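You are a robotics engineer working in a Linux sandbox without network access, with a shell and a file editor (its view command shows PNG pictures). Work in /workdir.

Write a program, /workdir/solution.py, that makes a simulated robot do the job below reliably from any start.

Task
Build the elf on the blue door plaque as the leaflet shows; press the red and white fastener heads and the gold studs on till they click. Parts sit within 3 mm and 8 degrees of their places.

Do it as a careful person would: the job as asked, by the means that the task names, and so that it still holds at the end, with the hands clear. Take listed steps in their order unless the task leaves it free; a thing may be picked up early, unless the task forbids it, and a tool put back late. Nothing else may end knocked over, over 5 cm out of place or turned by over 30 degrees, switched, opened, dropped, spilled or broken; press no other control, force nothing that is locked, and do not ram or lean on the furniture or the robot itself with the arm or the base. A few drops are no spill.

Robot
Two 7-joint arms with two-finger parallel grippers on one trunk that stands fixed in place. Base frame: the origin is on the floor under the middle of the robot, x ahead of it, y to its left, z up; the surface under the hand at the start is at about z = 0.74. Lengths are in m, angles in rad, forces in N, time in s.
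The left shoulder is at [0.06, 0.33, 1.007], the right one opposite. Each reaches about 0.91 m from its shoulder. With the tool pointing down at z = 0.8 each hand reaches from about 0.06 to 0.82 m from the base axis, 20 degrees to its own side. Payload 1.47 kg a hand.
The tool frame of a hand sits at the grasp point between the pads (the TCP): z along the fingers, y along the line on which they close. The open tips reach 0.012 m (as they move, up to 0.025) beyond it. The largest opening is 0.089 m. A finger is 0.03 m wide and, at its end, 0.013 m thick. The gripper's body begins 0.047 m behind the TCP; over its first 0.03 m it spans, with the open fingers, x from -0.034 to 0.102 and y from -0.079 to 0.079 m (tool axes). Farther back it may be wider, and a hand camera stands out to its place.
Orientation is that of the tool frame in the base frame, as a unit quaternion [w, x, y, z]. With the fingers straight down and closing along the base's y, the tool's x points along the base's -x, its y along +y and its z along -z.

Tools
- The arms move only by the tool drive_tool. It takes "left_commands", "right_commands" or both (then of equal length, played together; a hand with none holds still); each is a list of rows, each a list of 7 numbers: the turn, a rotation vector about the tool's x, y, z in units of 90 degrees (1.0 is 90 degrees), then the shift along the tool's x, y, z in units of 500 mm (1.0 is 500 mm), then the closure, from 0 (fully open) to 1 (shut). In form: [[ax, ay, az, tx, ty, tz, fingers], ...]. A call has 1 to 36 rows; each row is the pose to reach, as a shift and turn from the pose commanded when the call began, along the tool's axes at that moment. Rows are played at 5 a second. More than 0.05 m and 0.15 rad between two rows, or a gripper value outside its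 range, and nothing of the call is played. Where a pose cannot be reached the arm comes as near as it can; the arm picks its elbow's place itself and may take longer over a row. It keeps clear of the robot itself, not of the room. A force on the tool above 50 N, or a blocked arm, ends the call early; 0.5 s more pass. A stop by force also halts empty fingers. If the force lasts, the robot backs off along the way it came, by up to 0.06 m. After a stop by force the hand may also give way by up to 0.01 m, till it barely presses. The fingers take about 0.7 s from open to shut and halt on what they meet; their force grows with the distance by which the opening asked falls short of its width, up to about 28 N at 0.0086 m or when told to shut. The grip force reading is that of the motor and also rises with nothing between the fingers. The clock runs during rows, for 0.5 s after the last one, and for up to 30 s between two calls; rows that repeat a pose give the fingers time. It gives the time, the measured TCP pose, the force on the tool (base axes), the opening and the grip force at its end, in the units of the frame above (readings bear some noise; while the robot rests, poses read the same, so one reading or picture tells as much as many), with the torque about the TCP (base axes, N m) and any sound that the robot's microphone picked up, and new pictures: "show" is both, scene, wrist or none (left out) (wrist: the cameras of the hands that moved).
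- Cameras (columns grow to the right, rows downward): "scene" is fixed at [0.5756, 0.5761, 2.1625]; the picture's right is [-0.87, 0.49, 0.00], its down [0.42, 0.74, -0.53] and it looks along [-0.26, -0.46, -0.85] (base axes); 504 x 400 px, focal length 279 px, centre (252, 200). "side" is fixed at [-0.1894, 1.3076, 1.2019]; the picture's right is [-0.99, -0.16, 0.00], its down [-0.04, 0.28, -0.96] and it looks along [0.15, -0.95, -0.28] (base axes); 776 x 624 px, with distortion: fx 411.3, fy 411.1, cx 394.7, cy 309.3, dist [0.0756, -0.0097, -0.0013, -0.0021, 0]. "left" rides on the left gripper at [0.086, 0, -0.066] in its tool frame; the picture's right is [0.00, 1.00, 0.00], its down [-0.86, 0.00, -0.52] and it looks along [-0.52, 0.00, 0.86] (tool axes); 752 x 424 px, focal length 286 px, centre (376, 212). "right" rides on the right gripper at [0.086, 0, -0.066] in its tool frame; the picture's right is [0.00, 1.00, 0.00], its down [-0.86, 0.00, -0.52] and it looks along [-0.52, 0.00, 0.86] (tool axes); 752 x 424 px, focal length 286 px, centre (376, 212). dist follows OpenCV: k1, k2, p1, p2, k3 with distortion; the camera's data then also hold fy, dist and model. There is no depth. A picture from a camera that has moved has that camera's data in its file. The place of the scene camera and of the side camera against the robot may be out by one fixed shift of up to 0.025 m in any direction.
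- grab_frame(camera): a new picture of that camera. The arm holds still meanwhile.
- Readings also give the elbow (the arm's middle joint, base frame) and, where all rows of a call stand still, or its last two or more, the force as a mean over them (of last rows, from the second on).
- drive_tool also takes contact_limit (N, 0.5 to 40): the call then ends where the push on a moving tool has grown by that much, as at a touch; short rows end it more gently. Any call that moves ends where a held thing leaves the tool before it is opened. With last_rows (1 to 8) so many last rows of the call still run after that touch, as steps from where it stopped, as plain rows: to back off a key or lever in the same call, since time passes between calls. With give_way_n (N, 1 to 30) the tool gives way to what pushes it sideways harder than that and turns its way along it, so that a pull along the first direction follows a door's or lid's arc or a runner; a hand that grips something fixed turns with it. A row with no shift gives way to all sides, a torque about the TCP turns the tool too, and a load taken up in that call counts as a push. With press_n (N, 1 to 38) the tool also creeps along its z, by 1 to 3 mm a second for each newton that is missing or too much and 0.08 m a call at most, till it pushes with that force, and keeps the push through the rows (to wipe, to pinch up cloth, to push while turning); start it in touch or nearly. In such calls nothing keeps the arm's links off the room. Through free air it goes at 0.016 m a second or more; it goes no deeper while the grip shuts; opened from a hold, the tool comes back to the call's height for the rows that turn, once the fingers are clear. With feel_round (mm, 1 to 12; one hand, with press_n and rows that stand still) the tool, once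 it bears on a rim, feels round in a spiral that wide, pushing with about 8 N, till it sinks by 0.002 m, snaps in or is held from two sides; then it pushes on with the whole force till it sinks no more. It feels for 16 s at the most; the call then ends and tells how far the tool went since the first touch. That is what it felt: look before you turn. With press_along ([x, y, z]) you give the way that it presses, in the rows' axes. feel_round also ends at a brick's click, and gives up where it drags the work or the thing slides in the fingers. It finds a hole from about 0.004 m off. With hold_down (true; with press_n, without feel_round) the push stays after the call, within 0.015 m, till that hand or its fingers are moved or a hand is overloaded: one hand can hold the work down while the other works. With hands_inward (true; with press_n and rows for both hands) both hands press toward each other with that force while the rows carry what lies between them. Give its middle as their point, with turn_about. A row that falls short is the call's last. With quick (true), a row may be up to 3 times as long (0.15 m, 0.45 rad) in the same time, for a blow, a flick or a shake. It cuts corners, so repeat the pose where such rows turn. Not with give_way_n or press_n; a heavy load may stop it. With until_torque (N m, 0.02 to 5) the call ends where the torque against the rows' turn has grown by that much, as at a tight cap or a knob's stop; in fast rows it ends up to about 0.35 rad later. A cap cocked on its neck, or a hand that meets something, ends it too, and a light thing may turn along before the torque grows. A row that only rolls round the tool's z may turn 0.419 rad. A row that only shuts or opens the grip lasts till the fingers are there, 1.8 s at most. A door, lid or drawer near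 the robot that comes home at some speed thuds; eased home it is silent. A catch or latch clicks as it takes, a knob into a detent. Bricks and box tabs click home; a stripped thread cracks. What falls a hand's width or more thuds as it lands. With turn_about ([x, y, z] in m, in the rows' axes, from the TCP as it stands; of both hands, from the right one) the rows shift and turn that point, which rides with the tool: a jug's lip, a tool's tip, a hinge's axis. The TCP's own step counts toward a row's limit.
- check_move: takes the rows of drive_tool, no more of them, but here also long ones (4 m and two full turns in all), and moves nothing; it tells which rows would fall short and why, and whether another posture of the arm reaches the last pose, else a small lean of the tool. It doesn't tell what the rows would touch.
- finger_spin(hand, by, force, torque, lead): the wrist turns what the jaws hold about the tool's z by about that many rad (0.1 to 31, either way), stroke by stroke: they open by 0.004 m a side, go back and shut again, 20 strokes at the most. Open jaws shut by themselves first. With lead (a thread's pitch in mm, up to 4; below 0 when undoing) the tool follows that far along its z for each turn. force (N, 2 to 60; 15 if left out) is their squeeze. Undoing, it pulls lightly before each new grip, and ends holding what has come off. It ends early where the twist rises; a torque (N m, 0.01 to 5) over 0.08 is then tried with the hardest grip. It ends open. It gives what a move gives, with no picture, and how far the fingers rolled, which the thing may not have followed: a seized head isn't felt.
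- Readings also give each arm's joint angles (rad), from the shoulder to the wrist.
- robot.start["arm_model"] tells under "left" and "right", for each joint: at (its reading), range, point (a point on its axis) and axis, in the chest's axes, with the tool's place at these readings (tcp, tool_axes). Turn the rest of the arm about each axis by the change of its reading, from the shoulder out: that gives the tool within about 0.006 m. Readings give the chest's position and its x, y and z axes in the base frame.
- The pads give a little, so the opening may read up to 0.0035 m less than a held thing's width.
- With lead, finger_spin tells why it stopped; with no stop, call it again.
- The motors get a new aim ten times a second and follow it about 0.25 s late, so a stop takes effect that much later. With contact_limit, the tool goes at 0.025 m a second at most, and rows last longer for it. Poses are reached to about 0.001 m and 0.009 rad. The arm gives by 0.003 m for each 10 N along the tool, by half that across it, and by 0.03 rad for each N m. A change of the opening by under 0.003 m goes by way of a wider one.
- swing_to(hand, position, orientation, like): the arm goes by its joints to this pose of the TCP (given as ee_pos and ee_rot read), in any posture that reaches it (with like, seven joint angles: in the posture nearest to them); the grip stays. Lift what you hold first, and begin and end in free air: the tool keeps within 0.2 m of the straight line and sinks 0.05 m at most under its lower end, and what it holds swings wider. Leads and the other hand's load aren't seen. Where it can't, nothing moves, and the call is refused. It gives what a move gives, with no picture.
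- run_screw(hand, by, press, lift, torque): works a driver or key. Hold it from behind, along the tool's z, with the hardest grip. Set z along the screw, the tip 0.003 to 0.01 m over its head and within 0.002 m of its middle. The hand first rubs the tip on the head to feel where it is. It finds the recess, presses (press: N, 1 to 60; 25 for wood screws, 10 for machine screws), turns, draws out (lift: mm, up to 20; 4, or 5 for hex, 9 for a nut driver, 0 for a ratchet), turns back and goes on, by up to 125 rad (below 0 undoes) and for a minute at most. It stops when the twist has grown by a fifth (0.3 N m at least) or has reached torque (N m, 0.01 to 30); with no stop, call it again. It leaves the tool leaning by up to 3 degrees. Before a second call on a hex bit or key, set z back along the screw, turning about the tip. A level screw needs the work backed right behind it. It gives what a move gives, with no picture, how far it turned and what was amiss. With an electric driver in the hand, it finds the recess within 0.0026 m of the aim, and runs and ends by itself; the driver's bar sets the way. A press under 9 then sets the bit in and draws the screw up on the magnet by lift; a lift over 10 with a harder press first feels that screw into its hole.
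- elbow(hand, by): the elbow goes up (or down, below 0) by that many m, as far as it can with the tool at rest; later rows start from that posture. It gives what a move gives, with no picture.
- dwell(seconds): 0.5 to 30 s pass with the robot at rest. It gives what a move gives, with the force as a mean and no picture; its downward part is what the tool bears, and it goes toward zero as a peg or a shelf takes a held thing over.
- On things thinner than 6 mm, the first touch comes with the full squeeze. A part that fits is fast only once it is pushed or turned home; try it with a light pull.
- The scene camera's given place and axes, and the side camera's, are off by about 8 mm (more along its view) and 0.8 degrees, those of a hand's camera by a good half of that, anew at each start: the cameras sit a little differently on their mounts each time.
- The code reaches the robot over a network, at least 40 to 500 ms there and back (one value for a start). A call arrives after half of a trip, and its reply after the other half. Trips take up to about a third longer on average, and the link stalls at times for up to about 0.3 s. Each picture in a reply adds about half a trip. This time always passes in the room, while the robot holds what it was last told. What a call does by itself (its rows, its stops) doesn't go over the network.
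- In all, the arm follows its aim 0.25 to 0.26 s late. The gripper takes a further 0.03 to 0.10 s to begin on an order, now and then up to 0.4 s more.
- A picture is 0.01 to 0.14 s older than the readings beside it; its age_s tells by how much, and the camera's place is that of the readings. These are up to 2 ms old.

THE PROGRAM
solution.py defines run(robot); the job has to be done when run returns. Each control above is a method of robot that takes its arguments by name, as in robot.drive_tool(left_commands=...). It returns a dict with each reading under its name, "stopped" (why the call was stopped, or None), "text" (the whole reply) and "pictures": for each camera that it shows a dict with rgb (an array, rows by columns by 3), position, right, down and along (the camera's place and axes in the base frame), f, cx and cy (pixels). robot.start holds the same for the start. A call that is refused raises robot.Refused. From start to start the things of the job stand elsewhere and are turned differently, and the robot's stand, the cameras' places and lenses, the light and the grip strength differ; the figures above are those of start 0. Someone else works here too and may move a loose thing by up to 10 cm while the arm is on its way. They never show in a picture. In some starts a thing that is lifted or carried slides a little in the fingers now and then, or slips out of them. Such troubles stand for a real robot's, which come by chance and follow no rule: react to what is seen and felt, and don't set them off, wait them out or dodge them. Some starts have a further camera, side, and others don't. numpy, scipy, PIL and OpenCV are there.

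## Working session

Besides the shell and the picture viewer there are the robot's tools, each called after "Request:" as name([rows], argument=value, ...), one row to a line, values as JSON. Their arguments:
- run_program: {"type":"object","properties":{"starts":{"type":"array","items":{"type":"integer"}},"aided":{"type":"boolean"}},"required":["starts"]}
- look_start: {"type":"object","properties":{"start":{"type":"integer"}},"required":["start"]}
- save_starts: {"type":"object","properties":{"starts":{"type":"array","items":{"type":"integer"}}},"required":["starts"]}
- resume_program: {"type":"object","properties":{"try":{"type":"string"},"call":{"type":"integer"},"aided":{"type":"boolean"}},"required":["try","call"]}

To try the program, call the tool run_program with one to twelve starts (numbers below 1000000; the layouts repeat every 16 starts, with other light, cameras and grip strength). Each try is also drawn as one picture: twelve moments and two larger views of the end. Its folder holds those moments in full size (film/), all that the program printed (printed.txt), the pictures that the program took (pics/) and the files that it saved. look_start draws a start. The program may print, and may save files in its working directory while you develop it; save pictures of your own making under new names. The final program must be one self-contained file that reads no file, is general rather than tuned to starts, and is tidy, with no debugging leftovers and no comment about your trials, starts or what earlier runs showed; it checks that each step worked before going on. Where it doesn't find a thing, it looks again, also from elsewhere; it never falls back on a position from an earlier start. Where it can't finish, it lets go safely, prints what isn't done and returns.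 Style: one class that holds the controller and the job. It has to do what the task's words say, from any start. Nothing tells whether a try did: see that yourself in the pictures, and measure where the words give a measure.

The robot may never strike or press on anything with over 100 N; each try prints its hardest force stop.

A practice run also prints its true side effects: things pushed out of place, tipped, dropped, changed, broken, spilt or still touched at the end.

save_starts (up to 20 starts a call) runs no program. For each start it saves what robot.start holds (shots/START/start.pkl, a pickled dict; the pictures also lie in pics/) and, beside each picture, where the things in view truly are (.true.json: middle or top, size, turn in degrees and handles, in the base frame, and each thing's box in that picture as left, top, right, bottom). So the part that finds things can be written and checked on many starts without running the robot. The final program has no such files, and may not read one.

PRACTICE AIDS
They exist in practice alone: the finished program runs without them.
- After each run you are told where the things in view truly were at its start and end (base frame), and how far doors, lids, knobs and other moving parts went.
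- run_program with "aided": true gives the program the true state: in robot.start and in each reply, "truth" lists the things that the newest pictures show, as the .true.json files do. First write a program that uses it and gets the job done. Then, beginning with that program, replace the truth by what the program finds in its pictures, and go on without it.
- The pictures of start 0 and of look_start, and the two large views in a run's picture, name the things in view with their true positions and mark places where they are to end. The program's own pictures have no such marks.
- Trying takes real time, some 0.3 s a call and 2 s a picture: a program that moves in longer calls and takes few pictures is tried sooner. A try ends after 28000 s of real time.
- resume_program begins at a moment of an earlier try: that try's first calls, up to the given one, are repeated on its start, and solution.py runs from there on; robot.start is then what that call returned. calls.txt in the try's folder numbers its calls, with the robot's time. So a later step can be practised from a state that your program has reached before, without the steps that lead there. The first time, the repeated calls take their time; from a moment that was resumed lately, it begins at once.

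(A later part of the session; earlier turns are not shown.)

```bash
cd /workdir && cat src/15_caps.py src/17_table.py exp/dbg.py
```

```text
# ---------------------------------------------------------------- caps: the fastener heads and the studs

# A cap's frame is in its middle, with z toward the dome. These points span its body.
CAP_BODY = np.vstack([np.c_[circle((0, 0), radius, 24), np.full(24, height)]
                      for radius, height in ((7, -5.5), (7, 1.5), (6, 3.4), (3.8, 4.9), (1, 5.5))]) * MM
CAPS = {colour: Record(kind=colour, name=name, middle=np.zeros(2), outline=circle((0, 0), CAP_RADIUS), flat=False,
                       top=np.vstack([face(circle((0, 0), CAP_RADIUS), z * MM) for z in range(-5, 6)]),
                       bottom=CAP_BODY, grips=None)
        for colour, name in (("red", "red fastener head"), ("white", "white fastener head"), ("gold", "gold stud"))}


def edge_field(view, blur):
    """Each pixel's edge direction as a doubled angle, of length 1 where the edge stands well out of the grain."""
    smooth = cv2.GaussianBlur(np.log(view.rgb + 30), (0, 0), blur)
    gx, gy = (cv2.Sobel(smooth, cv2.CV_32F, *order) for order in ((1, 0), (0, 1)))
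    power = (gx ** 2 + gy ** 2).sum(-1)
    field = np.dstack([(gx ** 2 - gy ** 2).sum(-1), 2 * (gx * gy).sum(-1)])
    return field * (view.free / (power + 12 * np.percentile(power[::4, ::4], 35) + 1e-3))[..., None]


def across_sight(view, points):
    """Pixel steps for one metre in two directions across the line of sight to each point."""
    sight = unit(points - view.camera[:3, 3])
    first = unit(np.cross(sight, view.camera[:3, 1]))
    return [(project(view, points + MM * way) - project(view, points)) / MM for way in (first, np.cross(sight, first))]


def roundness(view, field, points):
    """How well the picture's edges follow a cap-sized ring round each point, from -1 to 1."""
    middle, (first, second) = project(view, points), across_sight(view, points)
    total = 0
    for cos, sin in heading(np.arange(20) * 18 * DEG):
        way = cos * first + sin * second
        angle = np.arctan2(way[..., 1], way[..., 0])
        total += np.max([(sample(field, middle + way * radius) * heading(2 * angle)).sum(-1)
                         for radius in (CAP_RADIUS - 0.3 * MM, CAP_RADIUS + 0.9 * MM)], 0)
    return total / 20


def cap_tones(view, point, rings=((2, 6), (3.5, 12), (5, 18))):
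    """The picture's colours on rings round a point; each ring is a radius in mm and a count."""
    first, second = across_sight(view, point)
    spots = np.vstack([circle((0, 0), radius * MM, count) for radius, count in rings])
    return sample(view.rgb, project(view, point) + spots[:, :1] * first + spots[:, 1:] * second)


def cap_colour(tones):
    red, yellow = tint(tones).T
    if np.percentile(red, 70) > max(0.11, 1.5 * np.median(yellow)):
        return "red"
    if np.percentile(yellow, 65) > 0.135 and np.median(red) > 0.03:
        return "gold"
    if np.percentile(abs(yellow), 35) < 0.045 and abs(np.median(red)) < 0.06 and np.percentile(tones, 65) > 125:
        return "white"
    return None


def spot_caps(view, middle, half, level):
    """Round things of a cap's size and colour in a stretch of the table, taken to lie at this height."""
    grid = ground_grid(middle, half, 1.5 * MM)
    points = np.float32(at_height(grid.xy, level))
    usable = (sample(view.free, project(view, points)) > 0.9) & (unit(points - view.camera[:3, 3])[..., 2] < -0.6)
    if not usable.any():
        return []
    score = np.zeros(grid.shape, np.float32)
    score[usable] = roundness(view, edge_field(view, 0.7 * MM * view.f / (view.camera[2, 3] - level)), points[usable])
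    score = cv2.GaussianBlur(score, (0, 0), 0.6)
    peaks = (score > 0.5) & (score == cv2.dilate(score, disc(6)))
    spots = [Record(place=place.astype(float), score=value, colour=cap_colour(cap_tones(view, place)), view=view)
             for place, value in zip(points[peaks], score[peaks])]
    return [spot for spot in spots if spot.colour]


def cap_edges(view, cap, reach):
    """Points on the rim of a cap's picture: outward normal, how far out the nearest edge lies along it, and weight."""
    hull = cv2.convexHull(np.float32(project(view, apply(cap, CAP_BODY))))[:, 0].astype(float)
    step = cv2.arcLength(np.float32(hull), True) / 47.9
    behind, spots, ahead = (along_outline(hull, step, shift * step) for shift in (-0.5, 0, 0.5))
    normals = unit(ahead - behind) @ np.array([[0, -1], [1, 0]])
    normals *= np.sign(((spots - spots.mean(0)) * normals).sum())
    steps = np.arange(-reach - 1, reach + 1.1, 0.25)
    line = spots[:, None] + normals[:, None] * steps[:, None]
    profile = np.sqrt(sum(sample(view.rgb, line + side * (ahead - behind)[:, None]) for side in (-0.35, 0, 0.35)) / 3)
    slope = np.linalg.norm(profile[:, 6:] - profile[:, :-6], axis=-1)
    steps = steps[3:-3]
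    peak = np.argmax(slope * (1 - 0.3 * (steps / reach) ** 2), 1)
    top = slope.max(1)
    weight = top ** 2 / (top ** 2 + 0.6 ** 2) * (sample(view.free, spots) > 0.9)
    return Record(normals=normals, level=(spots * normals).sum(1) + steps[peak], offset=steps[peak], weight=weight)


def fit_cap(views, guess, spread=(0.005, 0.005, 0.005, 0.02, 0.02), reaches=(4, 3, 2, 1.5)):
    """Refine a cap's pose on its rim. spread is how far the guess may be out, in the cap's frame."""
    trust, state = 1 / np.array(spread), np.zeros(5)

    def at(values):
        return guess @ nudge(np.r_[values, 0])

    def residuals(values, seen):
        body = apply(at(values), CAP_BODY)
        return np.concatenate([(project(view, body) @ edge.normals.T).max(0) - edge.level
                               for view, edge in zip(views, seen)])

    for reach in reaches:
        seen = [cap_edges(view, at(state), reach) for view in views]
        error, strength = residuals(state, seen), np.concatenate([edge.weight for edge in seen])
        slopes = np.stack([(residuals(state + step * axis, seen) - error) / step
                           for step, axis in zip((1e-4, 1e-4, 1e-4, 0.02, 0.02), np.eye(5))], 1)
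        change = np.zeros(5)
        for _ in range(4):
            weight = strength / (1 + ((error + slopes @ change) / (0.35 * reach)) ** 2) ** 2 / (0.6 * reach) ** 2
            normal = slopes.T @ (slopes * weight[:, None]) + np.diag(trust ** 2)
            change = -np.linalg.solve(normal, slopes.T @ (error * weight) + trust ** 2 * state)
        state += change
    seen = [cap_edges(view, at(state), 2.5) for view in views]
    score = np.mean([edge.weight * np.exp(-(edge.offset / 0.8) ** 2) for edge in seen])
    return Record(pose=at(state), score=score)


def hole_darkness(view, point):
    """How much darker than its surroundings a spot of a cap is, from 0 to 1."""
    inner, outer = (cap_tones(view, point, rings).max(1) for rings in (((0, 1), (1.1, 6)), ((4.6, 12),)))
    return 1 - np.median(inner) / np.percentile(outer, 30)


def cap_pose(place, yaw, slope):
    """A cap whose axis leans by slope from the upright; its y stays level."""
    return pose(Rotation.from_euler("ZY", (yaw, slope)).as_matrix(), place)


def locate_cap(views, cap):
    """A cap's pose from close pictures: it may stand upright, lean, lie on its side or stand on its dome."""
    place = place_of(cap)
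    spots = [max(spot_caps(view, place, 0.012, place[2]), key=lambda spot: spot.score, default=None) for view in views]
    if all(spots):
        eyes = [view.camera[:3, 3] for view in views]
        across = [np.eye(3) - np.outer(way, way) for way in unit(np.array([spot.place for spot in spots]) - eyes)]
        place = np.linalg.solve(sum(across), sum(matrix @ eye for matrix, eye in zip(across, eyes)))
    starts = [place - (0, 0, lower * MM) for lower in (0, 2.5, 5)]
    upright, inverted = (max((fit_cap(views, cap_pose(start, 0, slope)) for start in starts), key=lambda fit: fit.score)
                         for slope in (0, np.pi))
    inverted.score += np.mean([hole_darkness(view, apply(inverted.pose, (0, 0, -CAP_HEIGHT / 2))) for view in views]) \
        * 0.7 - 0.25
    lying = max((fit_cap(views, cap_pose(start, yaw, np.pi / 2), (0.005, 0.005, 0.005, 0.3, 0.02))
                 for start in starts[:2] for yaw in np.arange(0, 360, 30) * DEG), key=lambda fit: fit.score)
    lying.score -= 0.08
    best = max(upright, inverted, lying, key=lambda fit: fit.score)
    axis = best.pose[:3, 2]
    slope = np.round(slope_of(best.pose) / (np.pi / 2)) * np.pi / 2
    return Record(shape=cap.shape, pose=cap_pose(best.pose[:3, 3], np.arctan2(axis[1], axis[0]), slope),
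                  score=best.score, scores=(upright.score, inverted.score, lying.score))


# ---------------------------------------------------------------- what lies on the table

DRAWINGS = [make_drawing(kind, mirrored) for kind, mirrored in (
    ("head", False), ("tunic", False), ("boot", False), ("boot", True), ("hand", False), ("hand", True),
    ("thigh", False), ("sleeve", False))]


def place_of(thing):
    return apply(thing.pose, thing.shape.middle)


def distance(first, second):
    return np.linalg.norm((place_of(first) - place_of(second))[:2])


def without_one(shapes, shape):
    number = next((number for number, other in enumerate(shapes) if other is shape), len(shapes))
    return shapes[:number] + shapes[number + 1:]


def covers(thing, point, margin=0.0):
    """Whether a point lies over or under a thing, seen from above."""
    outline = apply(thing.pose, thing.shape.outline)[:, :2] / MM
    return cv2.pointPolygonTest(np.float32(outline), tuple(map(float, point[:2] / MM)), True) > -margin / MM


def sees(view, point, steepness=0.5):
    return sample(view.free, project(view, point)) > 0.9 and unit(point - view.camera[:3, 3])[2] < -steepness


def fit_in_space(views, first, fit):
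    """Carry a fit from one picture over to all that see the part; its depth is sought along the line of sight."""
    others = [view for view in views if view is not first and sees(view, place_of(fit))]
    views = [first] + sorted(others, key=lambda view: np.linalg.norm(place_of(fit) - view.camera[:3, 3]))[:2]
    sight = place_of(fit) - first.camera[:3, 3]
    slid = [moved(fit.pose, sight * (z - place_of(fit)[2]) / sight[2]) for z in TABLE_Z + np.arange(4, 32, 3) * MM]
    hits = [sum(edge_offsets(view, fit.shape, part, 2).found.sum() for view in views) for part in slid]
    joint = fit_print(views, fit.shape, slid[np.argmax(hits)] if others else fit.pose)
    return joint if joint.score > 0.7 * fit.score else fit


def confirm(views, thing):
    """A known thing as these pictures show it, or None if it isn't there."""
    views = [view for view in views if sees(view, place_of(thing))]
    if not views:
        return None
    if thing.shape.flat:
        fit = fit_print(views, thing.shape, thing.pose)
        return fit if fit.score > 0.65 and fit.visible > 0.4 else None
    fit = locate_cap(views, thing)
    colours = [cap_colour(cap_tones(view, place_of(fit))) for view in views]
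    return fit if fit.score > 0.33 and thing.shape.kind in colours else None


def refit(views, shape, guess, shift, lift, tip, turn):
    """Refine a pose of which it is known how far it may be out: sideways, in height, in slope and in its turn."""
    if shape.flat:
        return fit_print(views, shape, guess, (shift, shift, lift, tip, tip, turn))
    spread = np.sqrt((guess[:3, :3].T ** 2) @ np.square((shift, shift, lift)))
    return fit_cap(views, guess, (*spread, tip, tip))


def last_check(view, thing, at):
    """A thing's pose with one more picture taken into account; None if that shows it to have moved."""
    now = refit([view], thing.shape, at, 4 * MM, 0.5 * MM, 0.01, 0.1)
    if now.score < (0.5 if thing.shape.flat else 0.2) or np.linalg.norm((now.pose - at)[:3, 3]) > 3 * MM:
        return None
    return refit(thing.views + [view], thing.shape, at, 3 * MM, 2 * MM, 0.04 if thing.shape.flat else 0.002, 0.1).pose


def measure_load(view, load):
    """The pose of the thing in the hand, which may have slid along the pads."""
    expected, fits = view.tool @ load.pose, []
    for slide in np.array((0, -2.5, 2.5, -5, 5, -8, 8)) * MM:
        guess = moved(expected, slide * unit(view.tool[:3, 0] * (1, 1, 0)))
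        fits.append(fit_print([view], load.shape, guess, (0.004, 0.004, 0.0015, 0.06, 0.06, 0.2)) if load.shape.flat
                    else fit_cap([view], guess, (0.002, 0.0002, 0.0004, 0.002, 0.02)))
        fits[-1].score -= abs(slide) / 0.06
    best = max(fits, key=lambda fit: fit.score)
    return best.pose if best.score > (0.45 if load.shape.flat else 0.2) else expected


def sits(views, shape, seat):
    """Whether a thing lies on its seat, level and all the way down."""
    fit = refit(views, shape, seat, 4 * MM, 4 * MM, 0.1 if shape.flat else 0.002, 0.1)
    if not shape.flat:
        colours = [cap_colour(cap_tones(view, seat[:3, 3])) for view in views]
        return fit.score > 0.25 and shape.kind in colours and np.linalg.norm((fit.pose - seat)[:3, 3]) < 3 * MM
    errors = apply(fit.pose, shape.holes) - apply(seat, shape.holes)
    return fit.score > 0.55 and np.linalg.norm(errors, axis=1).max() < 2.5 * MM and slope_of(fit.pose) < 5 * DEG


def paint_spots(view):
    """Where the picture shows patches of the parts' red or green: place and area of each."""
    colour = tint(view.rgb)[..., 0]
    spots = []
    for mask in (colour > 0.2, colour < -0.07):
        mask = cv2.morphologyEx(np.uint8(mask & (view.free > 0)), cv2.MORPH_OPEN, disc(1))
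        _, _, boxes, middles = cv2.connectedComponentsWithStats(mask)
        places = on_level(view, middles[1:], PLAQUE_Z)
        depths = apply(inv(view.camera), places)[:, 2]
        areas = boxes[1:, 4] * (depths / view.f) ** 2 * depths / (view.camera[2, 3] - PLAQUE_Z)
        spots += [(place, area) for place, area in zip(places, areas) if 260 * MM ** 2 < area < 0.012]
    return spots


def find_parts(views, wanted, middle, half, known):
    """Flat parts in a stretch of the table, other than the known ones. wanted lists a drawing for each."""
    spots = [(np.linalg.norm(place - view.camera[:3, 3]), place, area, view) for view in views
             for place, area in paint_spots(view) if (abs(place - middle)[:2] < half).all() and sees(view, place)]
    fits = []
    for _, place, area, view in sorted(spots, key=lambda spot: spot[0]):
        taken = known + [fit for fit in fits if fit.score > 0.85]
        if any(covers(thing, place, 4 * MM) for thing in taken):
            continue
        left = [drawing for drawing in DRAWINGS if sum(shape is drawing for shape in wanted)
                > sum(fit.shape is drawing and fit.score > 0.85 for fit in fits) and area < 1.3 * drawing.area]
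        matches = [match_print(view, drawing, place, drawing.reach * 0.75, PLAQUE_Z, taken) for drawing in left]
        tries = [fit_print([view], match.shape, match.pose) for match in matches if match.misfit < 0.17]
        tries = [fit for fit in tries if fit.score > 0.55 and fit.visible > 0.6]
        if tries:
            best = max(tries, key=lambda fit: fit.score)
            fits.append(Record(shape=best.shape, pose=fit_in_space(views, view, best).pose, score=best.score))
    found = []
    for fit in sorted(fits, key=lambda fit: -fit.score):
        spare = sum(shape is fit.shape for shape in wanted) > sum(other.shape is fit.shape for other in found)
        if spare and fit.score > 0.6 and not any(covers(other, place_of(fit)) for other in found):
            found.append(fit)
    return found


def find_caps(views, middle, half, parts, plaque, leaflet):
    """Caps in a stretch of the table, the surest first; they are taken to stand upright."""
    level = BOARD_Z + 3 * MM
    fittings = cKDTree(apply(plaque, FITTINGS))
    groups = []
    for spot in sorted((spot for view in views for spot in spot_caps(view, middle, half, level)),
                       key=lambda spot: -spot.score):
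        pixel = project(spot.view, spot.place)
        if (abs(apply(inv(plaque), on_level(spot.view, pixel, PLAQUE_Z + 5 * MM))[:2]) < PLAQUE_HALF).all():
            spot.place = on_level(spot.view, pixel, PLAQUE_Z + CAP_HEIGHT / 2)
        printed = any(covers(part, on_level(spot.view, pixel, place_of(part)[2] + height), margin)
                      for part in parts for height, margin in ((0, 2 * MM), (8 * MM, -8 * MM)))
        sight = [on_level(spot.view, pixel, PLAQUE_Z + height * MM) for height in (5, 11, 17)]
        if printed or fittings.query(sight)[0].min() < 6 * MM or leaflet_height(leaflet, spot.place) > TABLE_Z:
            continue
        near = [group for group in groups if np.linalg.norm(group[0].place - spot.place) < 11 * MM]
        if near:
            near[0].append(spot)
        else:
            groups.append([spot])
    caps = []
    for group in groups:
        place = np.mean([spot.place for spot in group], 0)
        caps.append(Record(shape=CAPS[group[0].colour], pose=pose(None, place), score=group[0].score))
    return caps


def mosaic(views, grid, z):
    """The median of the pictures on a level grid; NaN where none looks down on it."""
    layers = []
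    for view in views:
        rgb, seen = from_above(view, grid, z)
        seen &= np.linalg.norm(grid.xy - view.camera[:2, 3], axis=-1) < 1.3 * (view.camera[2, 3] - z)
        layers.append(np.where(seen[..., None], rgb, np.nan))
    layers = np.sort(layers, 0)
    count = (~np.isnan(layers)).sum(0, keepdims=True)
    return np.take_along_axis(layers, count // 2, 0)[0]


def find_boards(views, plaque):
    """The corners of the wooden boards beside the plaque."""
    boards = []
    for side in (-1, 1):
        grid = ground_grid(plaque[:3, 3] + (0, side * 0.31, 0), (0.24, 0.2), 1.5 * MM)
        yellow = np.nan_to_num(tint(mosaic(views, grid, BOARD_Z))[..., 1])
        wood = np.median(yellow[yellow > 0.05]) if (yellow > 0.05).any() else 1.0
        mask = cv2.morphologyEx(np.uint8(abs(yellow - wood) < 0.42 * wood), cv2.MORPH_OPEN, disc(3))
        points = grid.xy[mask > 0]
        # Each side lies where the count of wooden cells falls off most sharply.
        best = (0,)
        for yaw in np.arange(-20, 20, 0.25) * DEG:
            axes = flat_pose(0, 0, 0, yaw)[:2, :2]
            sharpness, limits = 0, []
            for along in ((points - grid.xy.mean((0, 1))) @ axes).T:
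                counts = np.histogram(along, 400, (-0.3, 0.3))[0]
                rise = np.convolve(counts, (1, 1, 1, -1, -1, -1), "same")
                first = rise[:180].argmax()
                last = first + 150 + rise[first + 150:first + 240].argmin()
                sharpness += rise[first] - rise[last]
                limits.append(np.array([first, last]) * 1.5 * MM - 0.3)
            if sharpness > best[0]:
                best = (sharpness, np.array([(limits[0][i], limits[1][j]) for i, j in ((0, 0), (0, 1), (1, 1), (1, 0))])
                        @ axes.T + grid.xy.mean((0, 1)))
        boards += best[1:]
    return boards


def find_leaflet(views, plaque):
    """The middle of the leaflet's foot, the first long straight edge behind the plaque; its x points backward."""
    grid = ground_grid(plaque[:3, 3] + (0.26, 0, 0), (0.13, 0.45), 1.5 * MM)
    shade = cv2.GaussianBlur(np.log(mosaic(views, grid, TABLE_Z).mean(-1) + 30), (0, 0), 0.8, sigmaY=3)
    slope = np.clip(np.nan_to_num(abs(np.gradient(shade, axis=1))), 0, 0.03)
    feet = [flat_pose(plaque[0, 3] + ahead, plaque[1, 3], TABLE_Z, yaw)
            for ahead in np.arange(0.2, 0.33, 1.5 * MM) for yaw in np.arange(-10, 10.1, 0.5) * DEG]
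    line = np.c_[np.zeros(60), np.linspace(-0.145, 0.145, 60)]
    strength = np.percentile(sample(slope, cells(grid, [apply(foot, line) for foot in feet])), 25, axis=1)
    first = np.argmax(strength >= 0.6 * strength.max())
    foot = feet[first + strength[first:first + 160].argmax()]
    across = np.arange(-0.44, 0.44, 5 * MM)
    edge = np.max([sample(slope, cells(grid, apply(foot, np.c_[np.full(len(across), ahead * MM), across])))
                   for ahead in (-1.5, 0, 1.5)], 0)
    return foot @ pose(None, (0, across[np.convolve(edge, np.ones(int(2 * LEAFLET_HALF / (5 * MM))), "same").argmax()], 0))


def leaflet_height(leaflet, points):
    """How high the leaflet stands at these places, with a margin round it."""
    behind, across = np.moveaxis(apply(inv(leaflet), points)[..., :2], -1, 0)
    under = (behind > -4 * MM) & (abs(across) < LEAFLET_HALF + 0.015)
    return TABLE_Z + under * np.clip(0.02 + behind / np.tan(LEAFLET_LEAN), 0, 0.35)


def find_foam(views, grid, things):
    """Which cells of a grid show the boards' dark foam pads, and which cells show at all."""
    shown, dark = np.zeros(grid.shape, bool), np.ones(grid.shape, bool)
    for view in views:
        rgb, seen = from_above(view, grid, FOAM_Z)
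        hidden = np.zeros(grid.shape, np.uint8)
        for thing in things:
            if sees(view, place_of(thing), 0.3):
                outline = on_level(view, project(view, apply(thing.pose, thing.shape.outline)), FOAM_Z)
                fill(hidden, cells(grid, outline), 1)
        seen &= np.linalg.norm(grid.xy - view.camera[:2, 3], axis=-1) < view.camera[2, 3] - FOAM_Z
        seen &= cv2.dilate(hidden, disc(2)) == 0
        shown |= seen
        dark &= ~seen | ((rgb.max(-1) < 110) & (abs(tint(rgb)).max(-1) < 0.07))
    return cv2.morphologyEx(np.uint8(dark & shown), cv2.MORPH_OPEN, disc(3)) > 0, shown
import pickle, time, traceback
np.set_printoptions(precision=1,suppress=True,linewidth=200)
K6=np.array([1e3,1e3,1e3,57.3,57.3,57.3])
def extra(r): return [l for l in r['text'].split('\n') if l and not l.startswith(('t:','left_','right_','chest','truth','right joints','left joints'))]
B=[None]
LOG=open('log.txt','w'); _print=print
def log(*a): _print('[%d|%.0f]'%(len(B[0].shots),B[0].reply['t']),*a,flush=True,file=LOG)
def print(*a): log('>>>',*a); _print(str(a[0])[:90])
def light(t): return Record(name=t.shape.name,pose=t.pose,score=t.score)
def wrapf(name,after):
    f=globals()[name]
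    def g(*a,**k):
        r=f(*a,**k); after(r,*a,**k); return r
    globals()[name]=g
def note(**k): B[0].notes.append(dict(n=len(B[0].shots),**k))
def d6(a,b): return as_six(inv(a)@b)*K6
def _lc(r,view,thing,at):
    now=refit([view],thing.shape,at,4*MM,.5*MM,.01,.1); note(what='last',name=thing.shape.name,pose=at)
    log(' last %.2f'%now.score,(now.pose-at)[:3,3]*1e3,None if r is None else (r-at)[:3,3]*1e3)
wrapf('last_check',_lc)
def _ml(r,view,load):
    e=view.tool@load.pose; note(what='load',name=load.shape.name,pose=e,fit=r); log(' load %.2f'%refit([view],load.shape,r,1e-5,1e-5,1e-4,1e-4).score,d6(e,r))
wrapf('measure_load',_ml)
wrapf('refine_plaque',lambda r,v,g: log(' plaque',None if r is None else d6(g,r)[[0,1,2,5]]))
def _sits(r,views,shape,seat):
    f=refit(views,shape,seat,4*MM,4*MM,.1 if shape.flat else .002,.1); note(what='sits',name=shape.name,pose=seat); log(' sits',shape.name,bool(r),'%.2f'%f.score,d6(seat,f.pose))
wrapf('sits',_sits)
def _cf(r,views,thing):
    if not thing.shape.flat:
        vs=[v for v in views if sees(v,place_of(thing))]
        if vs: f=locate_cap(vs,thing); note(what='cap',name=thing.shape.name,pose=thing.pose); log(' cap',bool(r),'%.2f %.2f %.2f'%f.scores,place_of(f)*1e3,'%.0f'%(slope_of(f.pose)/DEG))
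wrapf('confirm',_cf)
class X(ElfBuilder):
    def __init__(s,r): super().__init__(r); s.shots=[]; s.notes=[]; s.tag=''; B[0]=s
    def look(s,h):
        r=s.robot.grab_frame(camera=h); v=s.view_from(h,r['pictures'][h]); w=Record(**vars(v)); w.tag=s.tag; w.gain=s.gain[h].copy(); w.shift=s.shift[h].copy(); w.rgb=None; w.free=None; w.truth=r.get('truth'); w.t=s.reply['t']; s.shots.append(w); return v
    def save(s): pickle.dump(s.shots,open('shots.pkl','wb')); pickle.dump(dict(mount=s.mount,shift=s.shift,gain=s.gain,plaque=s.plaque,leaflet=s.leaflet,notes=s.notes),open('state.pkl','wb'))
    def say(s,h,tag='',T=None):
        e='' if T is None else 'err %s'%((s.tool(h)[:3,3]-T[:3,3])*1e3)
        log(tag,e,'w %.1f'%(s.width(h)*1e3),(s.reply['stopped'] or '')[:18],[l[:150] for l in extra(s.reply) if l!=s.reply['stopped']][:3] or '')
    def drive(s,h,poses,opening=None,**o):
        r=super().drive(h,poses,opening,**o)
        if not r or extra(s.reply) or 'give_way_n' in o and o['give_way_n']<10: s.say(h,'  drive %s'%list(o.values()),poses[-1])
        return r
    def raise_elbow(s,h): j=s.joints(h); super().raise_elbow(h); log('SWING',h,j,s.joints(h))
    def survey(s):
        super().survey(); log('survey',as_six(s.plaque)*K6,' '.join('%s%.2f'%(t.shape.name[:3],t.score) for t in s.loose)); note(what='survey',loose=[light(t) for t in s.loose])
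    def inspect(s,h,t):
        s.tag='inspect'; r=super().inspect(h,t)
        if t.shape.flat: log('inspect',t.shape.name,'%.2f'%r.score,place_of(r)*1e3,'slope %.0f'%(slope_of(r.pose)/DEG))
        return r
    def plan(s,t,seats,most=3):
        t0=time.time(); m=super().plan(t,seats,most)
        if most: log('PLAN',t.shape.name,m.hand,'%.1f'%m.cost,'w %.1f'%(m.width*1e3),tool_angles(m.source@m.grip)/DEG,'->',m.place.seat.name if m.place.seat else 'rest %s %.0f'%(m.place.pose[:3,3]*1e3,slope_of(m.place.pose)/DEG),tool_angles(m.place.pose@m.grip)/DEG,'lift %.1f'%((m.place.pose-m.place.aim)[2,3]*1e3) if m.place.seat else '','%.1fs'%(time.time()-t0))
        return m
    def pick_up(s,t,m): s.tag='pick'; super().pick_up(t,m); log(' held w %.1f'%(s.width(m.hand)*1e3),d6(inv(m.grip),s.load.pose)[:3])
    def put_on(s,p): s.tag='hover'; super().put_on(p)
    def look_round(s,p,turn=0.): s.tag='round'; super().look_round(p,turn); log('round',p*1e3,' '.join('%s%.2f'%(t.shape.name[:3],t.score) for t in s.loose))
    def check_seats(s,x): s.tag='check'; super().check_seats(x)
def run(robot):
    b=X(robot)
    try: b.build()
    finally: b.save(); log('cpu %.0f'%time.process_time())
```

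```bash
cd /workdir && cat src/10_geometry.py; cut -c1-140 src/05_data.py | head -40
```

```text
# ---------------------------------------------------------------- geometry

def pose(turn=None, shift=(0, 0, 0)):
    matrix = np.eye(4)
    matrix[:3, :3] = np.eye(3) if turn is None else turn
    matrix[:3, 3] = shift
    return matrix


def flat_pose(x, y, z, yaw):
    return pose(Rotation.from_euler("z", yaw).as_matrix(), (x, y, z))


def nudge(six):
    """The pose for a shift followed by a rotation vector."""
    return pose(Rotation.from_rotvec(six[3:6]).as_matrix(), six[:3])


def as_six(matrix):
    return np.r_[matrix[:3, 3], Rotation.from_matrix(matrix[:3, :3]).as_rotvec()]


def inv(matrix):
    return pose(matrix[:3, :3].T, -matrix[:3, :3].T @ matrix[:3, 3])


def moved(matrix, shift):
    return pose(matrix[:3, :3], matrix[:3, 3] + shift)


def raised(matrix, height):
    return moved(matrix, (0, 0, height))


def apply(matrix, points):
    """Carry points into the outer frame; points with two coordinates have z = 0."""
    points = np.asarray(points, float)
    return points @ matrix[:3, :points.shape[-1]].T + matrix[:3, 3]


def yaw_of(matrix):
    return np.arctan2(matrix[1, 0], matrix[0, 0])


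def slope_of(matrix):
    return np.arccos(np.clip(matrix[2, 2], -1, 1))


def wrap(angle):
    return (angle + np.pi) % (2 * np.pi) - np.pi


def heading(angle):
    return np.stack([np.cos(angle), np.sin(angle)], -1)


def unit(vectors):
    return vectors / (np.linalg.norm(vectors, axis=-1, keepdims=True) + 1e-12)


def tool_turn(yaw, tilt, roll=0.0):
    """A tool orientation: yaw 0 has the camera toward the robot, and a positive tilt lifts the camera's side."""
    return Rotation.from_euler("ZYX", (yaw, tilt, roll)).as_matrix() @ DOWN


def tool_angles(tool):
    return Rotation.from_matrix(tool[:3, :3] @ DOWN).as_euler("ZYX")


def tip_depth(opening):
    """How far the finger tips reach beyond the TCP; the fingers swing on links 0.055 m long."""
    return np.sqrt(0.055 ** 2 - (0.0355 - (FULL_OPENING - opening) / 2) ** 2) - 0.030


def number_pairs(text):
    return np.array([pair.split(",") for pair in text.split()], float)


def disc(radius):
    return cv2.getStructuringElement(cv2.MORPH_ELLIPSE, (2 * int(round(radius)) + 1,) * 2)


def fill(image, polygon, value):
    cv2.fillPoly(image, [np.round(np.asarray(polygon) * 16).astype(np.int32)], value, shift=4)


def circle(middle, radius, count=32):
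    return np.asarray(middle) + radius * heading(np.arange(count) * 2 * np.pi / count)


def box(middle, half):
    return np.asarray(middle) + np.asarray(half) * ((-1, -1), (-1, 1), (1, 1), (1, -1))


def along_outline(polygon, step, shift=0.0):
    """Evenly spaced points round a polygon."""
    ring = np.vstack([polygon, polygon[:1]])
    along = np.r_[0, np.cumsum(np.linalg.norm(np.diff(ring, axis=0), axis=1))]
    steps = (np.arange(0, along[-1], step) + shift) % along[-1]
    return np.stack([np.interp(steps, along, ring[:, k]) for k in (0, 1)], 1)


def at_height(points, z):
    return np.concatenate([points, np.full_like(points[..., :1], z)], -1)


def face(polygon, z):
    """Points a millimetre apart that cover a level polygon."""
    grid = ground_grid(np.mean(polygon, 0), np.ptp(polygon, axis=0), MM)
    inside = np.zeros(grid.shape, np.uint8)
    fill(inside, cells(grid, polygon), 1)
    return at_height(grid.xy[inside > 0], z)


def sample(image, points, outside=0.0):
    """Bilinear values of an image at pixel places of any shape."""
    flat = np.asarray(points, np.float32).reshape(-1, 2)
    flat = np.pad(flat, ((0, -len(flat) % 512), (0, 0))).reshape(-1, 512, 2)
    values = cv2.remap(image, flat, None, cv2.INTER_LINEAR, borderValue=(outside,) * 4)
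    shape = np.shape(points)[:-1]
    return values.reshape(-1, *image.shape[2:])[:int(np.prod(shape))].reshape(shape + image.shape[2:])


def ground_grid(middle, half, step):
    """A square-celled grid over the table; columns run along x and rows along y."""
    count = np.ceil(np.broadcast_to(half, 2) / step).astype(int)
    corner = np.asarray(middle[:2]) - count * step
    xy = np.stack(np.meshgrid(*(corner[k] + np.arange(2 * count[k] + 1) * step for k in (0, 1))), -1)
    return Record(corner=corner, step=step, xy=xy, shape=xy.shape[:2])


def cells(grid, points):
    return (np.asarray(points)[..., :2] - grid.corner) / grid.step


def cell_index(grid, points):
    """Rows and columns of the cells that these points lie in."""
    column, row = np.moveaxis(np.clip(np.round(cells(grid, points)), 0, np.array(grid.shape[::-1]) - 1), -1, 0)
    return row.astype(int), column.astype(int)


# ---------------------------------------------------------------- cameras

def project(view, points):
    local = apply(inv(view.camera), points)
    return local[..., :2] / np.maximum(local[..., 2:], 1e-3) * view.f + view.centre


def rays(view, pixels):
    flat = (np.asarray(pixels, float) - view.centre) / view.f
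    return unit(np.concatenate([flat, np.ones_like(flat[..., :1])], -1) @ view.camera[:3, :3].T)


def on_level(view, pixels, z):
    """Where the rays through these pixels meet the height z."""
    way, eye = rays(view, pixels), view.camera[:3, 3]
    return eye + way * ((z - eye[2]) / np.minimum(way[..., 2:], -1e-3))


def free_mask(view):
    """1 where the picture isn't hidden by the hand's own fingers."""
    mask = np.ones(view.rgb.shape[:2], np.uint8)
    tip, inner = tip_depth(view.opening), view.opening / 2
    for side in (-1, 1):
        finger = [(x * PAD_HALF, side * (inner + y), tip - back) for x in (-1, 1)
                  for y, back in ((0, 0), (FINGER_THICK, 0), (0, 0.07), (0.027, 0.04))]
        link = [(x * 0.02, side * y, tip - back) for x in (-1, 1)
                for y, back in ((inner, 0.045), (inner + 0.036, 0.04), (0.015, 0.085), (0.075, 0.075))]
        for body in (finger, link):
            fill(mask, cv2.convexHull(project(view, apply(view.tool, body)).astype(np.float32))[:, 0], 0)
    mask[[0, -1]] = mask[:, [0, -1]] = 0
    return cv2.erode(mask, disc(3)).astype(np.float32)


def from_above(view, grid, z):
    """The picture redrawn on a level grid at height z, and where it shows anything."""
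    pixels = project(view, at_height(grid.xy, z)).astype(np.float32)
    coarse = grid.step * view.f / max(view.camera[2, 3] - z, 0.05)
    rgb = cv2.GaussianBlur(view.rgb, (0, 0), 0.4 * coarse) if coarse > 1.3 else view.rgb
    return cv2.remap(rgb, pixels, None, cv2.INTER_LINEAR), cv2.remap(view.free, pixels, None, cv2.INTER_LINEAR) > 0.9


def tint(rgb):
    """Red against green and green against blue, both nearly free of brightness."""
    rgb = np.asarray(rgb, np.float32)
    return (rgb[..., :2] - rgb[..., 1:]) / (rgb.sum(-1, keepdims=True) + 40)


# ---------------------------------------------------------------- the plaque

FLAKE_PLACES = number_pairs(FLAKES) * 0.01 * MM


def find_flakes(view):
    """Pixel places of small white spots on blue."""
    grey = view.rgb @ np.float32([0.6, 0.4, 0.0])
    ground = cv2.morphologyEx(cv2.GaussianBlur(grey, (0, 0), 0.8), cv2.MORPH_OPEN, np.ones((15, 15), np.uint8))
    bright = cv2.GaussianBlur(grey - ground, (0, 0), 0.7) > 20
    count, labels, boxes, _ = cv2.connectedComponentsWithStats(bright.astype(np.uint8))
    spots = []
    for label in range(1, count):
        x, y, w, h, area = boxes[label]
        if not 2 <= area <= 190 or min(x, y) < 4 or x + w > grey.shape[1] - 4 or y + h > grey.shape[0] - 4:
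            continue
        window = np.s_[y - 3:y + h + 3, x - 3:x + w + 3]
        spot = cv2.dilate((labels[window] == label).astype(np.uint8), np.ones((3, 3), np.uint8)) > 0
        ring = view.rgb[window][~spot]
        if np.mean(ring[:, 2] > 1.12 * ring[:, 0]) < 0.95 or ring[:, 0].std() > 11:
            continue
        weight = np.clip(grey[window] - np.median(grey[window][~spot]), 0, None) * spot
        rows, columns = np.mgrid[window]
        spots.append(np.array([(weight * columns).sum(), (weight * rows).sum()]) / weight.sum())
    return np.reshape(spots, (-1, 2))


def plaque_from_flakes(view, guess=None, slack=6 * MM):
    """The plaque's pose as this one picture shows it, with the matched flakes and their pixels; or None."""
    pixels = find_flakes(view)
    if len(pixels) < 9:
        return None
    level = PLAQUE_Z if guess is None else guess[2, 3]
    seen = on_level(view, pixels, level)[:, :2] @ (1, 1j)
    model = FLAKE_PLACES @ (1, 1j)
    if guess is None:
        yaws, scales, origin, span = np.arange(0, 360, 2) * DEG, np.arange(0.92, 1.09, 0.02), np.median(seen), 0.2
    else:
        turns = np.arange(-(slack // (4 * MM)), slack // (4 * MM) + 1)
        yaws, scales, origin, span = yaw_of(guess) + turns * 1.5 * DEG, (1.0,), guess[:2, 3] @ (1, 1j), slack
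    size = 2.5 * MM if guess is None or slack > 8 * MM else 1.2 * MM
    bins = int(2 * span / size) + 2
    best = (0,)
    for factor in (scale * np.exp(1j * yaw) for yaw in yaws for scale in scales):
        offsets = (seen[:, None] - factor * model - origin).ravel()
        offsets = offsets[np.maximum(abs(offsets.real), abs(offsets.imag)) < span]
        index = ((offsets.real + span) // size * bins + (offsets.imag + span) // size).astype(int)
        votes = np.bincount(index, minlength=bins * bins).reshape(bins, bins)
        votes = votes[1:, 1:] + votes[:-1, 1:] + votes[1:, :-1] + votes[:-1, :-1]
        if votes.max() > best[0]:
            cell = (np.array(np.unravel_index(votes.argmax(), votes.shape)) + 1) * size - span
            best = (votes.max(), factor * model + origin + cell @ (1, 1j))
    if best[0] < 8:
        return None
    expected = project(view, np.c_[best[1].real, best[1].imag, np.full(len(model), level)])
    intrinsic = np.array([[view.f, 0, view.centre[0]], [0, view.f, view.centre[1]], [0, 0, 1]])
    points = np.c_[FLAKE_PLACES, np.zeros(len(model))]
    per_mm = view.f * MM / (view.camera[2, 3] - level)
    for reach in (max(3.5 * per_mm, 4), max(2.5 * per_mm, 3), 2.0, 1.0, 0.7):
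        distance, nearest = cKDTree(expected).query(pixels)
        good = distance < reach
        if good.sum() < 9:
            return None
        _, turn, shift = cv2.solvePnP(points[nearest[good]], pixels[good], intrinsic, None, flags=cv2.SOLVEPNP_SQPNP)
        turn, shift = cv2.solvePnPRefineLM(points[nearest[good]], pixels[good], intrinsic, None, turn, shift)
        expected = cv2.projectPoints(points, turn, shift, intrinsic, None)[0][:, 0]
    found = view.camera @ nudge(np.r_[shift[:, 0], turn[:, 0]])
    if slope_of(found) > 6 * DEG or abs(found[2, 3] - level) > 0.03 or good.sum() < (18 if guess is None else 9):
        return None
    return Record(pose=found, points=FLAKE_PLACES[nearest[good]], pixels=pixels[good])


def refine_plaque(view, guess):
    """The plaque's level pose, corrected a little by the flakes in one close picture; None if too few show."""
    seen = plaque_from_flakes(view, guess)
    if not seen:
        return None

    def residuals(values):
        error = project(view, apply(guess @ flat_pose(*values), seen.points)) - seen.pixels
        return np.r_[error.ravel(), values / (3 * MM, 3 * MM, MM, DEG)]

    return guess @ flat_pose(*least_squares(residuals, np.zeros(4), x_scale=MM, loss="soft_l1", f_scale=0.5).x)


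# ---------------------------------------------------------------- flat parts

def make_drawing(kind, mirrored=False):
    """A part's outline, holes and colour edges, in a frame whose origin is the middle of its holes."""
    flip = np.array([-1 if mirrored else 1, 1])
    origin = np.mean(HOLES[kind], 0) * flip * MM
    holes = np.array(HOLES[kind]) * flip * MM - origin
    layers = [(entry.split(":")[0].strip(), number_pairs(entry.split(":")[1]) * flip * 0.1 * MM - origin)
              for entry in PRINTS[kind].split(";")[:-1]]
    layers += [("hole", circle(hole, HOLE_RADIUS)) for hole in holes]
    outline = layers[0][1]
    low, high = outline.min(0), outline.max(0)
    grid = ground_grid((low + high) / 2, (high - low) / 2 + 6 * MM, 0.125 * MM)
    names = ["outside"] + list(PAINT)
    labels = np.zeros(grid.shape, np.uint8)
    for name, polygon in layers:
        fill(labels, cells(grid, polygon), names.index(name))
    colours = np.float32([(0, 0, 0)] + list(PAINT.values()))
    depth = cv2.distanceTransform((labels > 0).astype(np.uint8), cv2.DIST_L2, 5) * grid.step
    inside = grid.xy[::8, ::8][labels[::8, ::8] > 0]
    knob, top = None, at_height(inside, 0)
    if kind in KNOBS:
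        middle, half, height = (np.array(value) * MM for value in KNOBS[kind])
        knob = Record(middle=middle - origin, half=half, height=float(height))
        knob.outline = circle(knob.middle, half[0]) if kind == "head" else box(knob.middle, half)
        top = np.vstack([top, face(knob.outline, knob.height)])

    def look_up(image, points):
        return image[cell_index(grid, points)]

    edges = []
    for name, polygon in layers[1:]:
        behind, points, ahead = (along_outline(polygon, (0.7 if name == "hole" else 1.2) * MM, shift * MM)
                                 for shift in (-0.7, 0, 0.7))
        normals = unit(ahead - behind) @ np.array([[0, -1], [1, 0]])
        normals *= np.sign(cv2.contourArea(polygon.astype(np.float32), oriented=True))
        inner, outer = look_up(labels, points - 0.4 * MM * normals), look_up(labels, points + 0.4 * MM * normals)
        keep = (inner == names.index(name)) & (outer < inner) & (look_up(labels, points - 1.5 * MM * normals) == inner)
        rim = look_up(depth, points) < 1.8 * MM
        keep &= np.where(rim, name != "skin", look_up(labels, points + 1.5 * MM * normals) == outer)
        if knob:
            keep &= (abs(points - knob.middle) > knob.half + 4 * MM).any(1)
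        change = colours[np.maximum(outer, 1)] - colours[inner]
        # The white rim is too thin to be told from what lies beyond it by brightness, so only colour counts there.
        axis = np.where(rim[:, None], np.sign(change[:, :1] - change[:, 1:2]) * np.array([1, -1, 0]), change)
        edges.append(np.c_[points, normals, axis / ((axis * change).sum(1, keepdims=True) + 1e-9), rim][keep])
    edges = np.vstack(edges)
    return Record(kind=kind, name=kind + (" (mirrored)" if mirrored else ""), origin=origin, holes=holes, knob=knob,
                  flat=True, top=top, bottom=at_height(outline, -THICK), grips=None,
                  outline=outline, middle=inside.mean(0), points=edges[:, :2], normals=edges[:, 2:4],
                  axes=edges[:, 4:7], rim=edges[:, 7], grid=grid, rgb=colours[labels], inside=labels > 0,
                  area=len(inside) * MM ** 2, reach=np.linalg.norm(outline - inside.mean(0), axis=1).max(),
                  symmetric=kind in ("sleeve", "thigh"), stamps={})


def appearance(rgb):
    """Channels for matching a part's print against a picture."""
    return np.dstack([1.3 * np.tanh(tint(rgb) * np.float32([4, 2.5])), 0.45 * np.log(rgb.mean(-1) + 40)]).astype(np.float32)


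def stamp(drawing, yaw, step):
    """Weights and appearance of a part turned by yaw, on a grid centred on the part's middle."""
    key = (round(yaw / DEG), step)
    if key not in drawing.stamps:
        if step not in drawing.stamps:
            share = cv2.GaussianBlur(drawing.inside.astype(np.float32), (0, 0), 0.45 * step / drawing.grid.step)
            paint = cv2.GaussianBlur(drawing.rgb, (0, 0), 0.45 * step / drawing.grid.step)
            drawing.stamps[step] = np.dstack([appearance(paint / np.maximum(share, 0.01)[..., None]), share])
        xy = ground_grid((0, 0), drawing.reach, step).xy @ flat_pose(0, 0, 0, yaw)[:2, :2] + drawing.middle
        values = sample(drawing.stamps[step], cells(drawing.grid, xy))
        weight = np.clip(2 * values[..., 3] - 1, 0, 1)
        drawing.stamps[key] = (weight / weight.sum(), values[..., :3])
    return drawing.stamps[key]


def match_print(view, drawing, middle, reach, z, without=()):
    """The best level pose of a part whose middle is within reach of a point, with its misfit."""
    step = 4 * MM if drawing.knob else 2 * MM
    yaws = np.arange(0, 180 if drawing.symmetric else 360, 10) * DEG
    half = len(stamp(drawing, 0, step)[0]) // 2
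    places = ground_grid(middle, reach, step)
    grid = ground_grid(middle, (np.array(places.shape[::-1]) // 2 + half - 0.5) * step, step)
    rgb, seen = from_above(view, grid, z)
    seen = seen.astype(np.uint8)
    for thing in without:
        fill(seen, cells(grid, on_level(view, project(view, apply(thing.pose, thing.shape.outline)), z)), 0)
    looks = appearance(rgb)
    misfits = []
    for yaw in yaws:
        weight, paint = stamp(drawing, round(wrap(yaw) / (2 * DEG)) * 2 * DEG, step)
        image = np.dstack([looks, (looks ** 2).sum(-1), seen]) * seen[..., None]
        kernel = np.dstack([-2 * paint, np.ones_like(weight), (paint ** 2).sum(-1) - 0.2]) * weight[..., None]
        misfits.append(0.2 + sum(cv2.matchTemplate(np.float32(image[..., part]), np.float32(kernel[..., part]),
                                                   cv2.TM_CCORR) for part in (np.s_[:3], np.s_[3:])))
    turn, row, column = np.unravel_index(np.argmin(misfits), np.shape(misfits))
    found = flat_pose(*places.xy[row, column], z, yaws[turn]) @ pose(None, (*-drawing.middle, 0))
    return Record(shape=drawing, pose=found, misfit=np.min(misfits))


def edge_offsets(view, drawing, part, reach):
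    """Look along each edge's normal for the expected change of colour."""
    spots = project(view, apply(part, drawing.points))
    tangents = project(view, apply(part, drawing.points + drawing.normals[:, ::-1] * (-MM, MM))) - spots
    outward = project(view, apply(part, drawing.points + drawing.normals * MM)) - spots
    normals = unit(tangents[:, ::-1] * (-1, 1))
    normals *= np.sign((normals * outward).sum(1))[:, None]
    steps = np.arange(-reach - 1.5, reach + 1.6, 0.5)
    line = spots[:, None] + normals[:, None] * steps[:, None]
    profile = (sample(view.rgb, line) * drawing.axes[:, None]).sum(-1)
    slope = profile[:, 4:] - profile[:, :-4]
    steps = steps[2:-2]
    peak = np.argmax(slope[:, 1:-1] * (1 - 0.4 * (steps[1:-1] / reach) ** 2), 1) + 1
    before, top, after = (slope[np.arange(len(peak)), peak + k] for k in (-1, 0, 1))
    offset = steps[peak] + 0.5 * np.clip((after - before) / (2 * np.maximum(2 * top - before - after, 1e-6)), -1, 1)
    visible = sample(view.free, spots) > 0.9
    found = visible & (top > 0.2) & (top >= before - 0.02) & (top >= after - 0.02)
    return Record(targets=spots + normals * offset[:, None], normals=normals, offset=offset, visible=visible,
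                  found=found)


def fit_print(views, drawing, guess, spread=(0.02, 0.02, 0.008, 0.2, 0.2, 0.5), reaches=(6, 6, 4, 3, 2, 1.5, 1.5)):
    """Refine a part's pose on the colour edges. spread is how far the guess may be out, in the part's frame."""
    centre = pose(None, (*drawing.middle, 0))
    trust = np.r_[1 / np.array(spread), 1 / 0.15]
    state = np.zeros(7)

    def at(values):
        return guess @ centre @ nudge(values) @ inv(centre)

    def residuals(values, seen):
        points = apply(at(values), drawing.points)
        return np.concatenate([(((project(view, points) - edge.targets) * edge.normals).sum(1)
                                + values[6] * drawing.rim)[edge.found] for view, edge in zip(views, seen)])

    for reach in reaches:
        seen = [edge_offsets(view, drawing, at(state), reach) for view in views]
        error = residuals(state, seen)
        if len(error) < 25:
            return Record(shape=drawing, pose=guess, score=0.0, visible=0.0, doubt=np.full(6, np.inf))
        slopes = np.stack([(residuals(state + 1e-5 * axis, seen) - error) / 1e-5 for axis in np.eye(7)], 1)
        change = np.zeros(7)
        for _ in range(4):
            # Neighbouring edge points err alike, so each counts for less than its own scatter would suggest.
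            weight = 1 / (1 + ((error + slopes @ change) / (0.22 * reach)) ** 2) ** 2 / (0.45 * reach) ** 2
            normal = slopes.T @ (slopes * weight[:, None]) + np.diag(trust ** 2)
            change = -np.linalg.solve(normal, slopes.T @ (error * weight) + trust ** 2 * state)
        state += change
    seen = [edge_offsets(view, drawing, at(state), 2) for view in views]
    visible = sum(edge.visible.sum() for edge in seen)
    hits = sum((edge.found & (abs(edge.offset) < 0.9)).sum() for edge in seen)
    return Record(shape=drawing, pose=at(state), score=hits / max(visible, 1),
                  visible=visible / len(views) / len(drawing.points), doubt=np.sqrt(np.diag(np.linalg.inv(normal)))[:6])
# The snow flakes printed on the plaque: x,y in the plaque's frame, in units of 0.01 mm.
FLAKES = """
    -9246,15085 7855,15044 6771,14483 -11632,11194 -9747,12319 -8232,9235 7547,10774 8038,9140 -11057,7178 -8240,8261
    -7924,7136 5894,8290 7312,7358 7537,8308 8012,7424 10389,8836 10612,8256 11513,8789 -8516,6169 -7650,6067
    -6532,5518 4997,5933 6212,6299 -11857,4102 -10700,3885 -9807,3592 6946,4082 8337,4857 8370,3606 9613,3914
    11471,4983 -8392,2108 9088,1580 9670,2831 11396,2022 11970,2215 -9885,-7 -5349,-25 10262,-94 -11017,-2748
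    -5800,-2541 7193,-3984 11362,-3578 -7075,-6317 10635,-6336 11077,-5437 4968,-7693 6310,-8093 10352,-7778
    -9017,-10041 -7543,-10192 -6310,-9683 -669,-9719 10401,-10486 -9861,-12191 -8293,-11167 -575,-12921 6434,-12337
    9109,-11754 -11453,-13657 -9877,-13016 -8661,-13009 -8210,-13782 -7619,-13342 1099,-13235
"""

# The print of each flat part as coloured polygons, painted in this order: x,y in units of 0.1 mm. "card" is the
# outline. Hand and boot are those for the plaque's +x side; the other two are their mirror images.
PRINTS = {
    "sleeve": """
        card: -303,15 -302,-21 -291,-52 -278,-71 -249,-95 -209,-109 -6,-140 232,-103 257,-90 283,-65 303,-15 302,21
            291,52 278,71 249,95 209,109 6,140 -232,103 -257,90 -283,65;
        green: -295,13 -295,-13 -287,-41 -271,-67 -245,-88 -209,-101 -6,-132 20,-131 228,-96 253,-83 276,-61 287,-41
            295,-13 295,13 287,41 271,67 245,88 209,101 6,132 -20,131 -228,96 -253,83 -276,61 -287,41;
    """,
    "thigh": """
        card: -317,28 -319,-13 -308,-57 -286,-92 -248,-123 -185,-142 -14,-169 52,-165 190,-141 240,-127 274,-104
            296,-78 310,-52 319,-13 317,28 302,69 286,92 248,123 185,142 14,169 -52,165 -190,141 -240,127 -286,92
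            -308,57;
        red: -309,26 -311,-11 -300,-55 -279,-88 -244,-116 -185,-134 -14,-161 52,-157 190,-133 236,-120 270,-97 292,-70
            303,-47 311,-11 309,26 295,65 279,88 244,116 185,134 14,161 -52,157 -190,133 -236,120 -256,108 -279,88
            -300,55;
    """,
    "hand": """
        card: 596,196 570,175 554,142 552,92 562,50 592,-2 656,-74 661,-112 678,-147 676,-187 687,-217 712,-239
            768,-252 779,-267 790,-300 784,-350 751,-462 754,-500 773,-510 786,-506 807,-488 825,-488 836,-498
            849,-531 859,-537 879,-532 904,-510 918,-511 943,-529 961,-527 976,-506 977,-450 986,-435 1009,-432
            1042,-452 1055,-449 1065,-438 1063,-402 1012,-266 1003,-207 1010,-188 1025,-172 1091,-130 1112,-111
            1119,-96 1115,-78 1105,-70 1087,-68 1052,-79 1008,-102 983,-99 971,-82 961,-51 943,-29 933,5 921,25 897,43
            859,50 844,59 794,186 765,221 732,227 687,201;
        green: 750,219 729,218 689,193 662,190 609,192 600,189 581,176 563,144 560,94 565,68 578,34 604,-4 645,-50
            663,-65 671,-65 698,-48 728,-38 742,-12 762,4 778,10 816,5 831,18 838,30 839,40 830,71 786,184 764,212;
        skin: 1105,-79 1098,-76 1083,-77 1056,-86 1010,-110 938,-128 929,-133 860,-202 781,-230 778,-245 795,-286
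            798,-324 759,-464 758,-484 764,-500 780,-500 792,-490 799,-478 817,-419 823,-407 832,-402 838,-417
            847,-504 857,-528 863,-530 875,-525 885,-506 888,-488 888,-420 890,-410 895,-408 901,-415 925,-501
```

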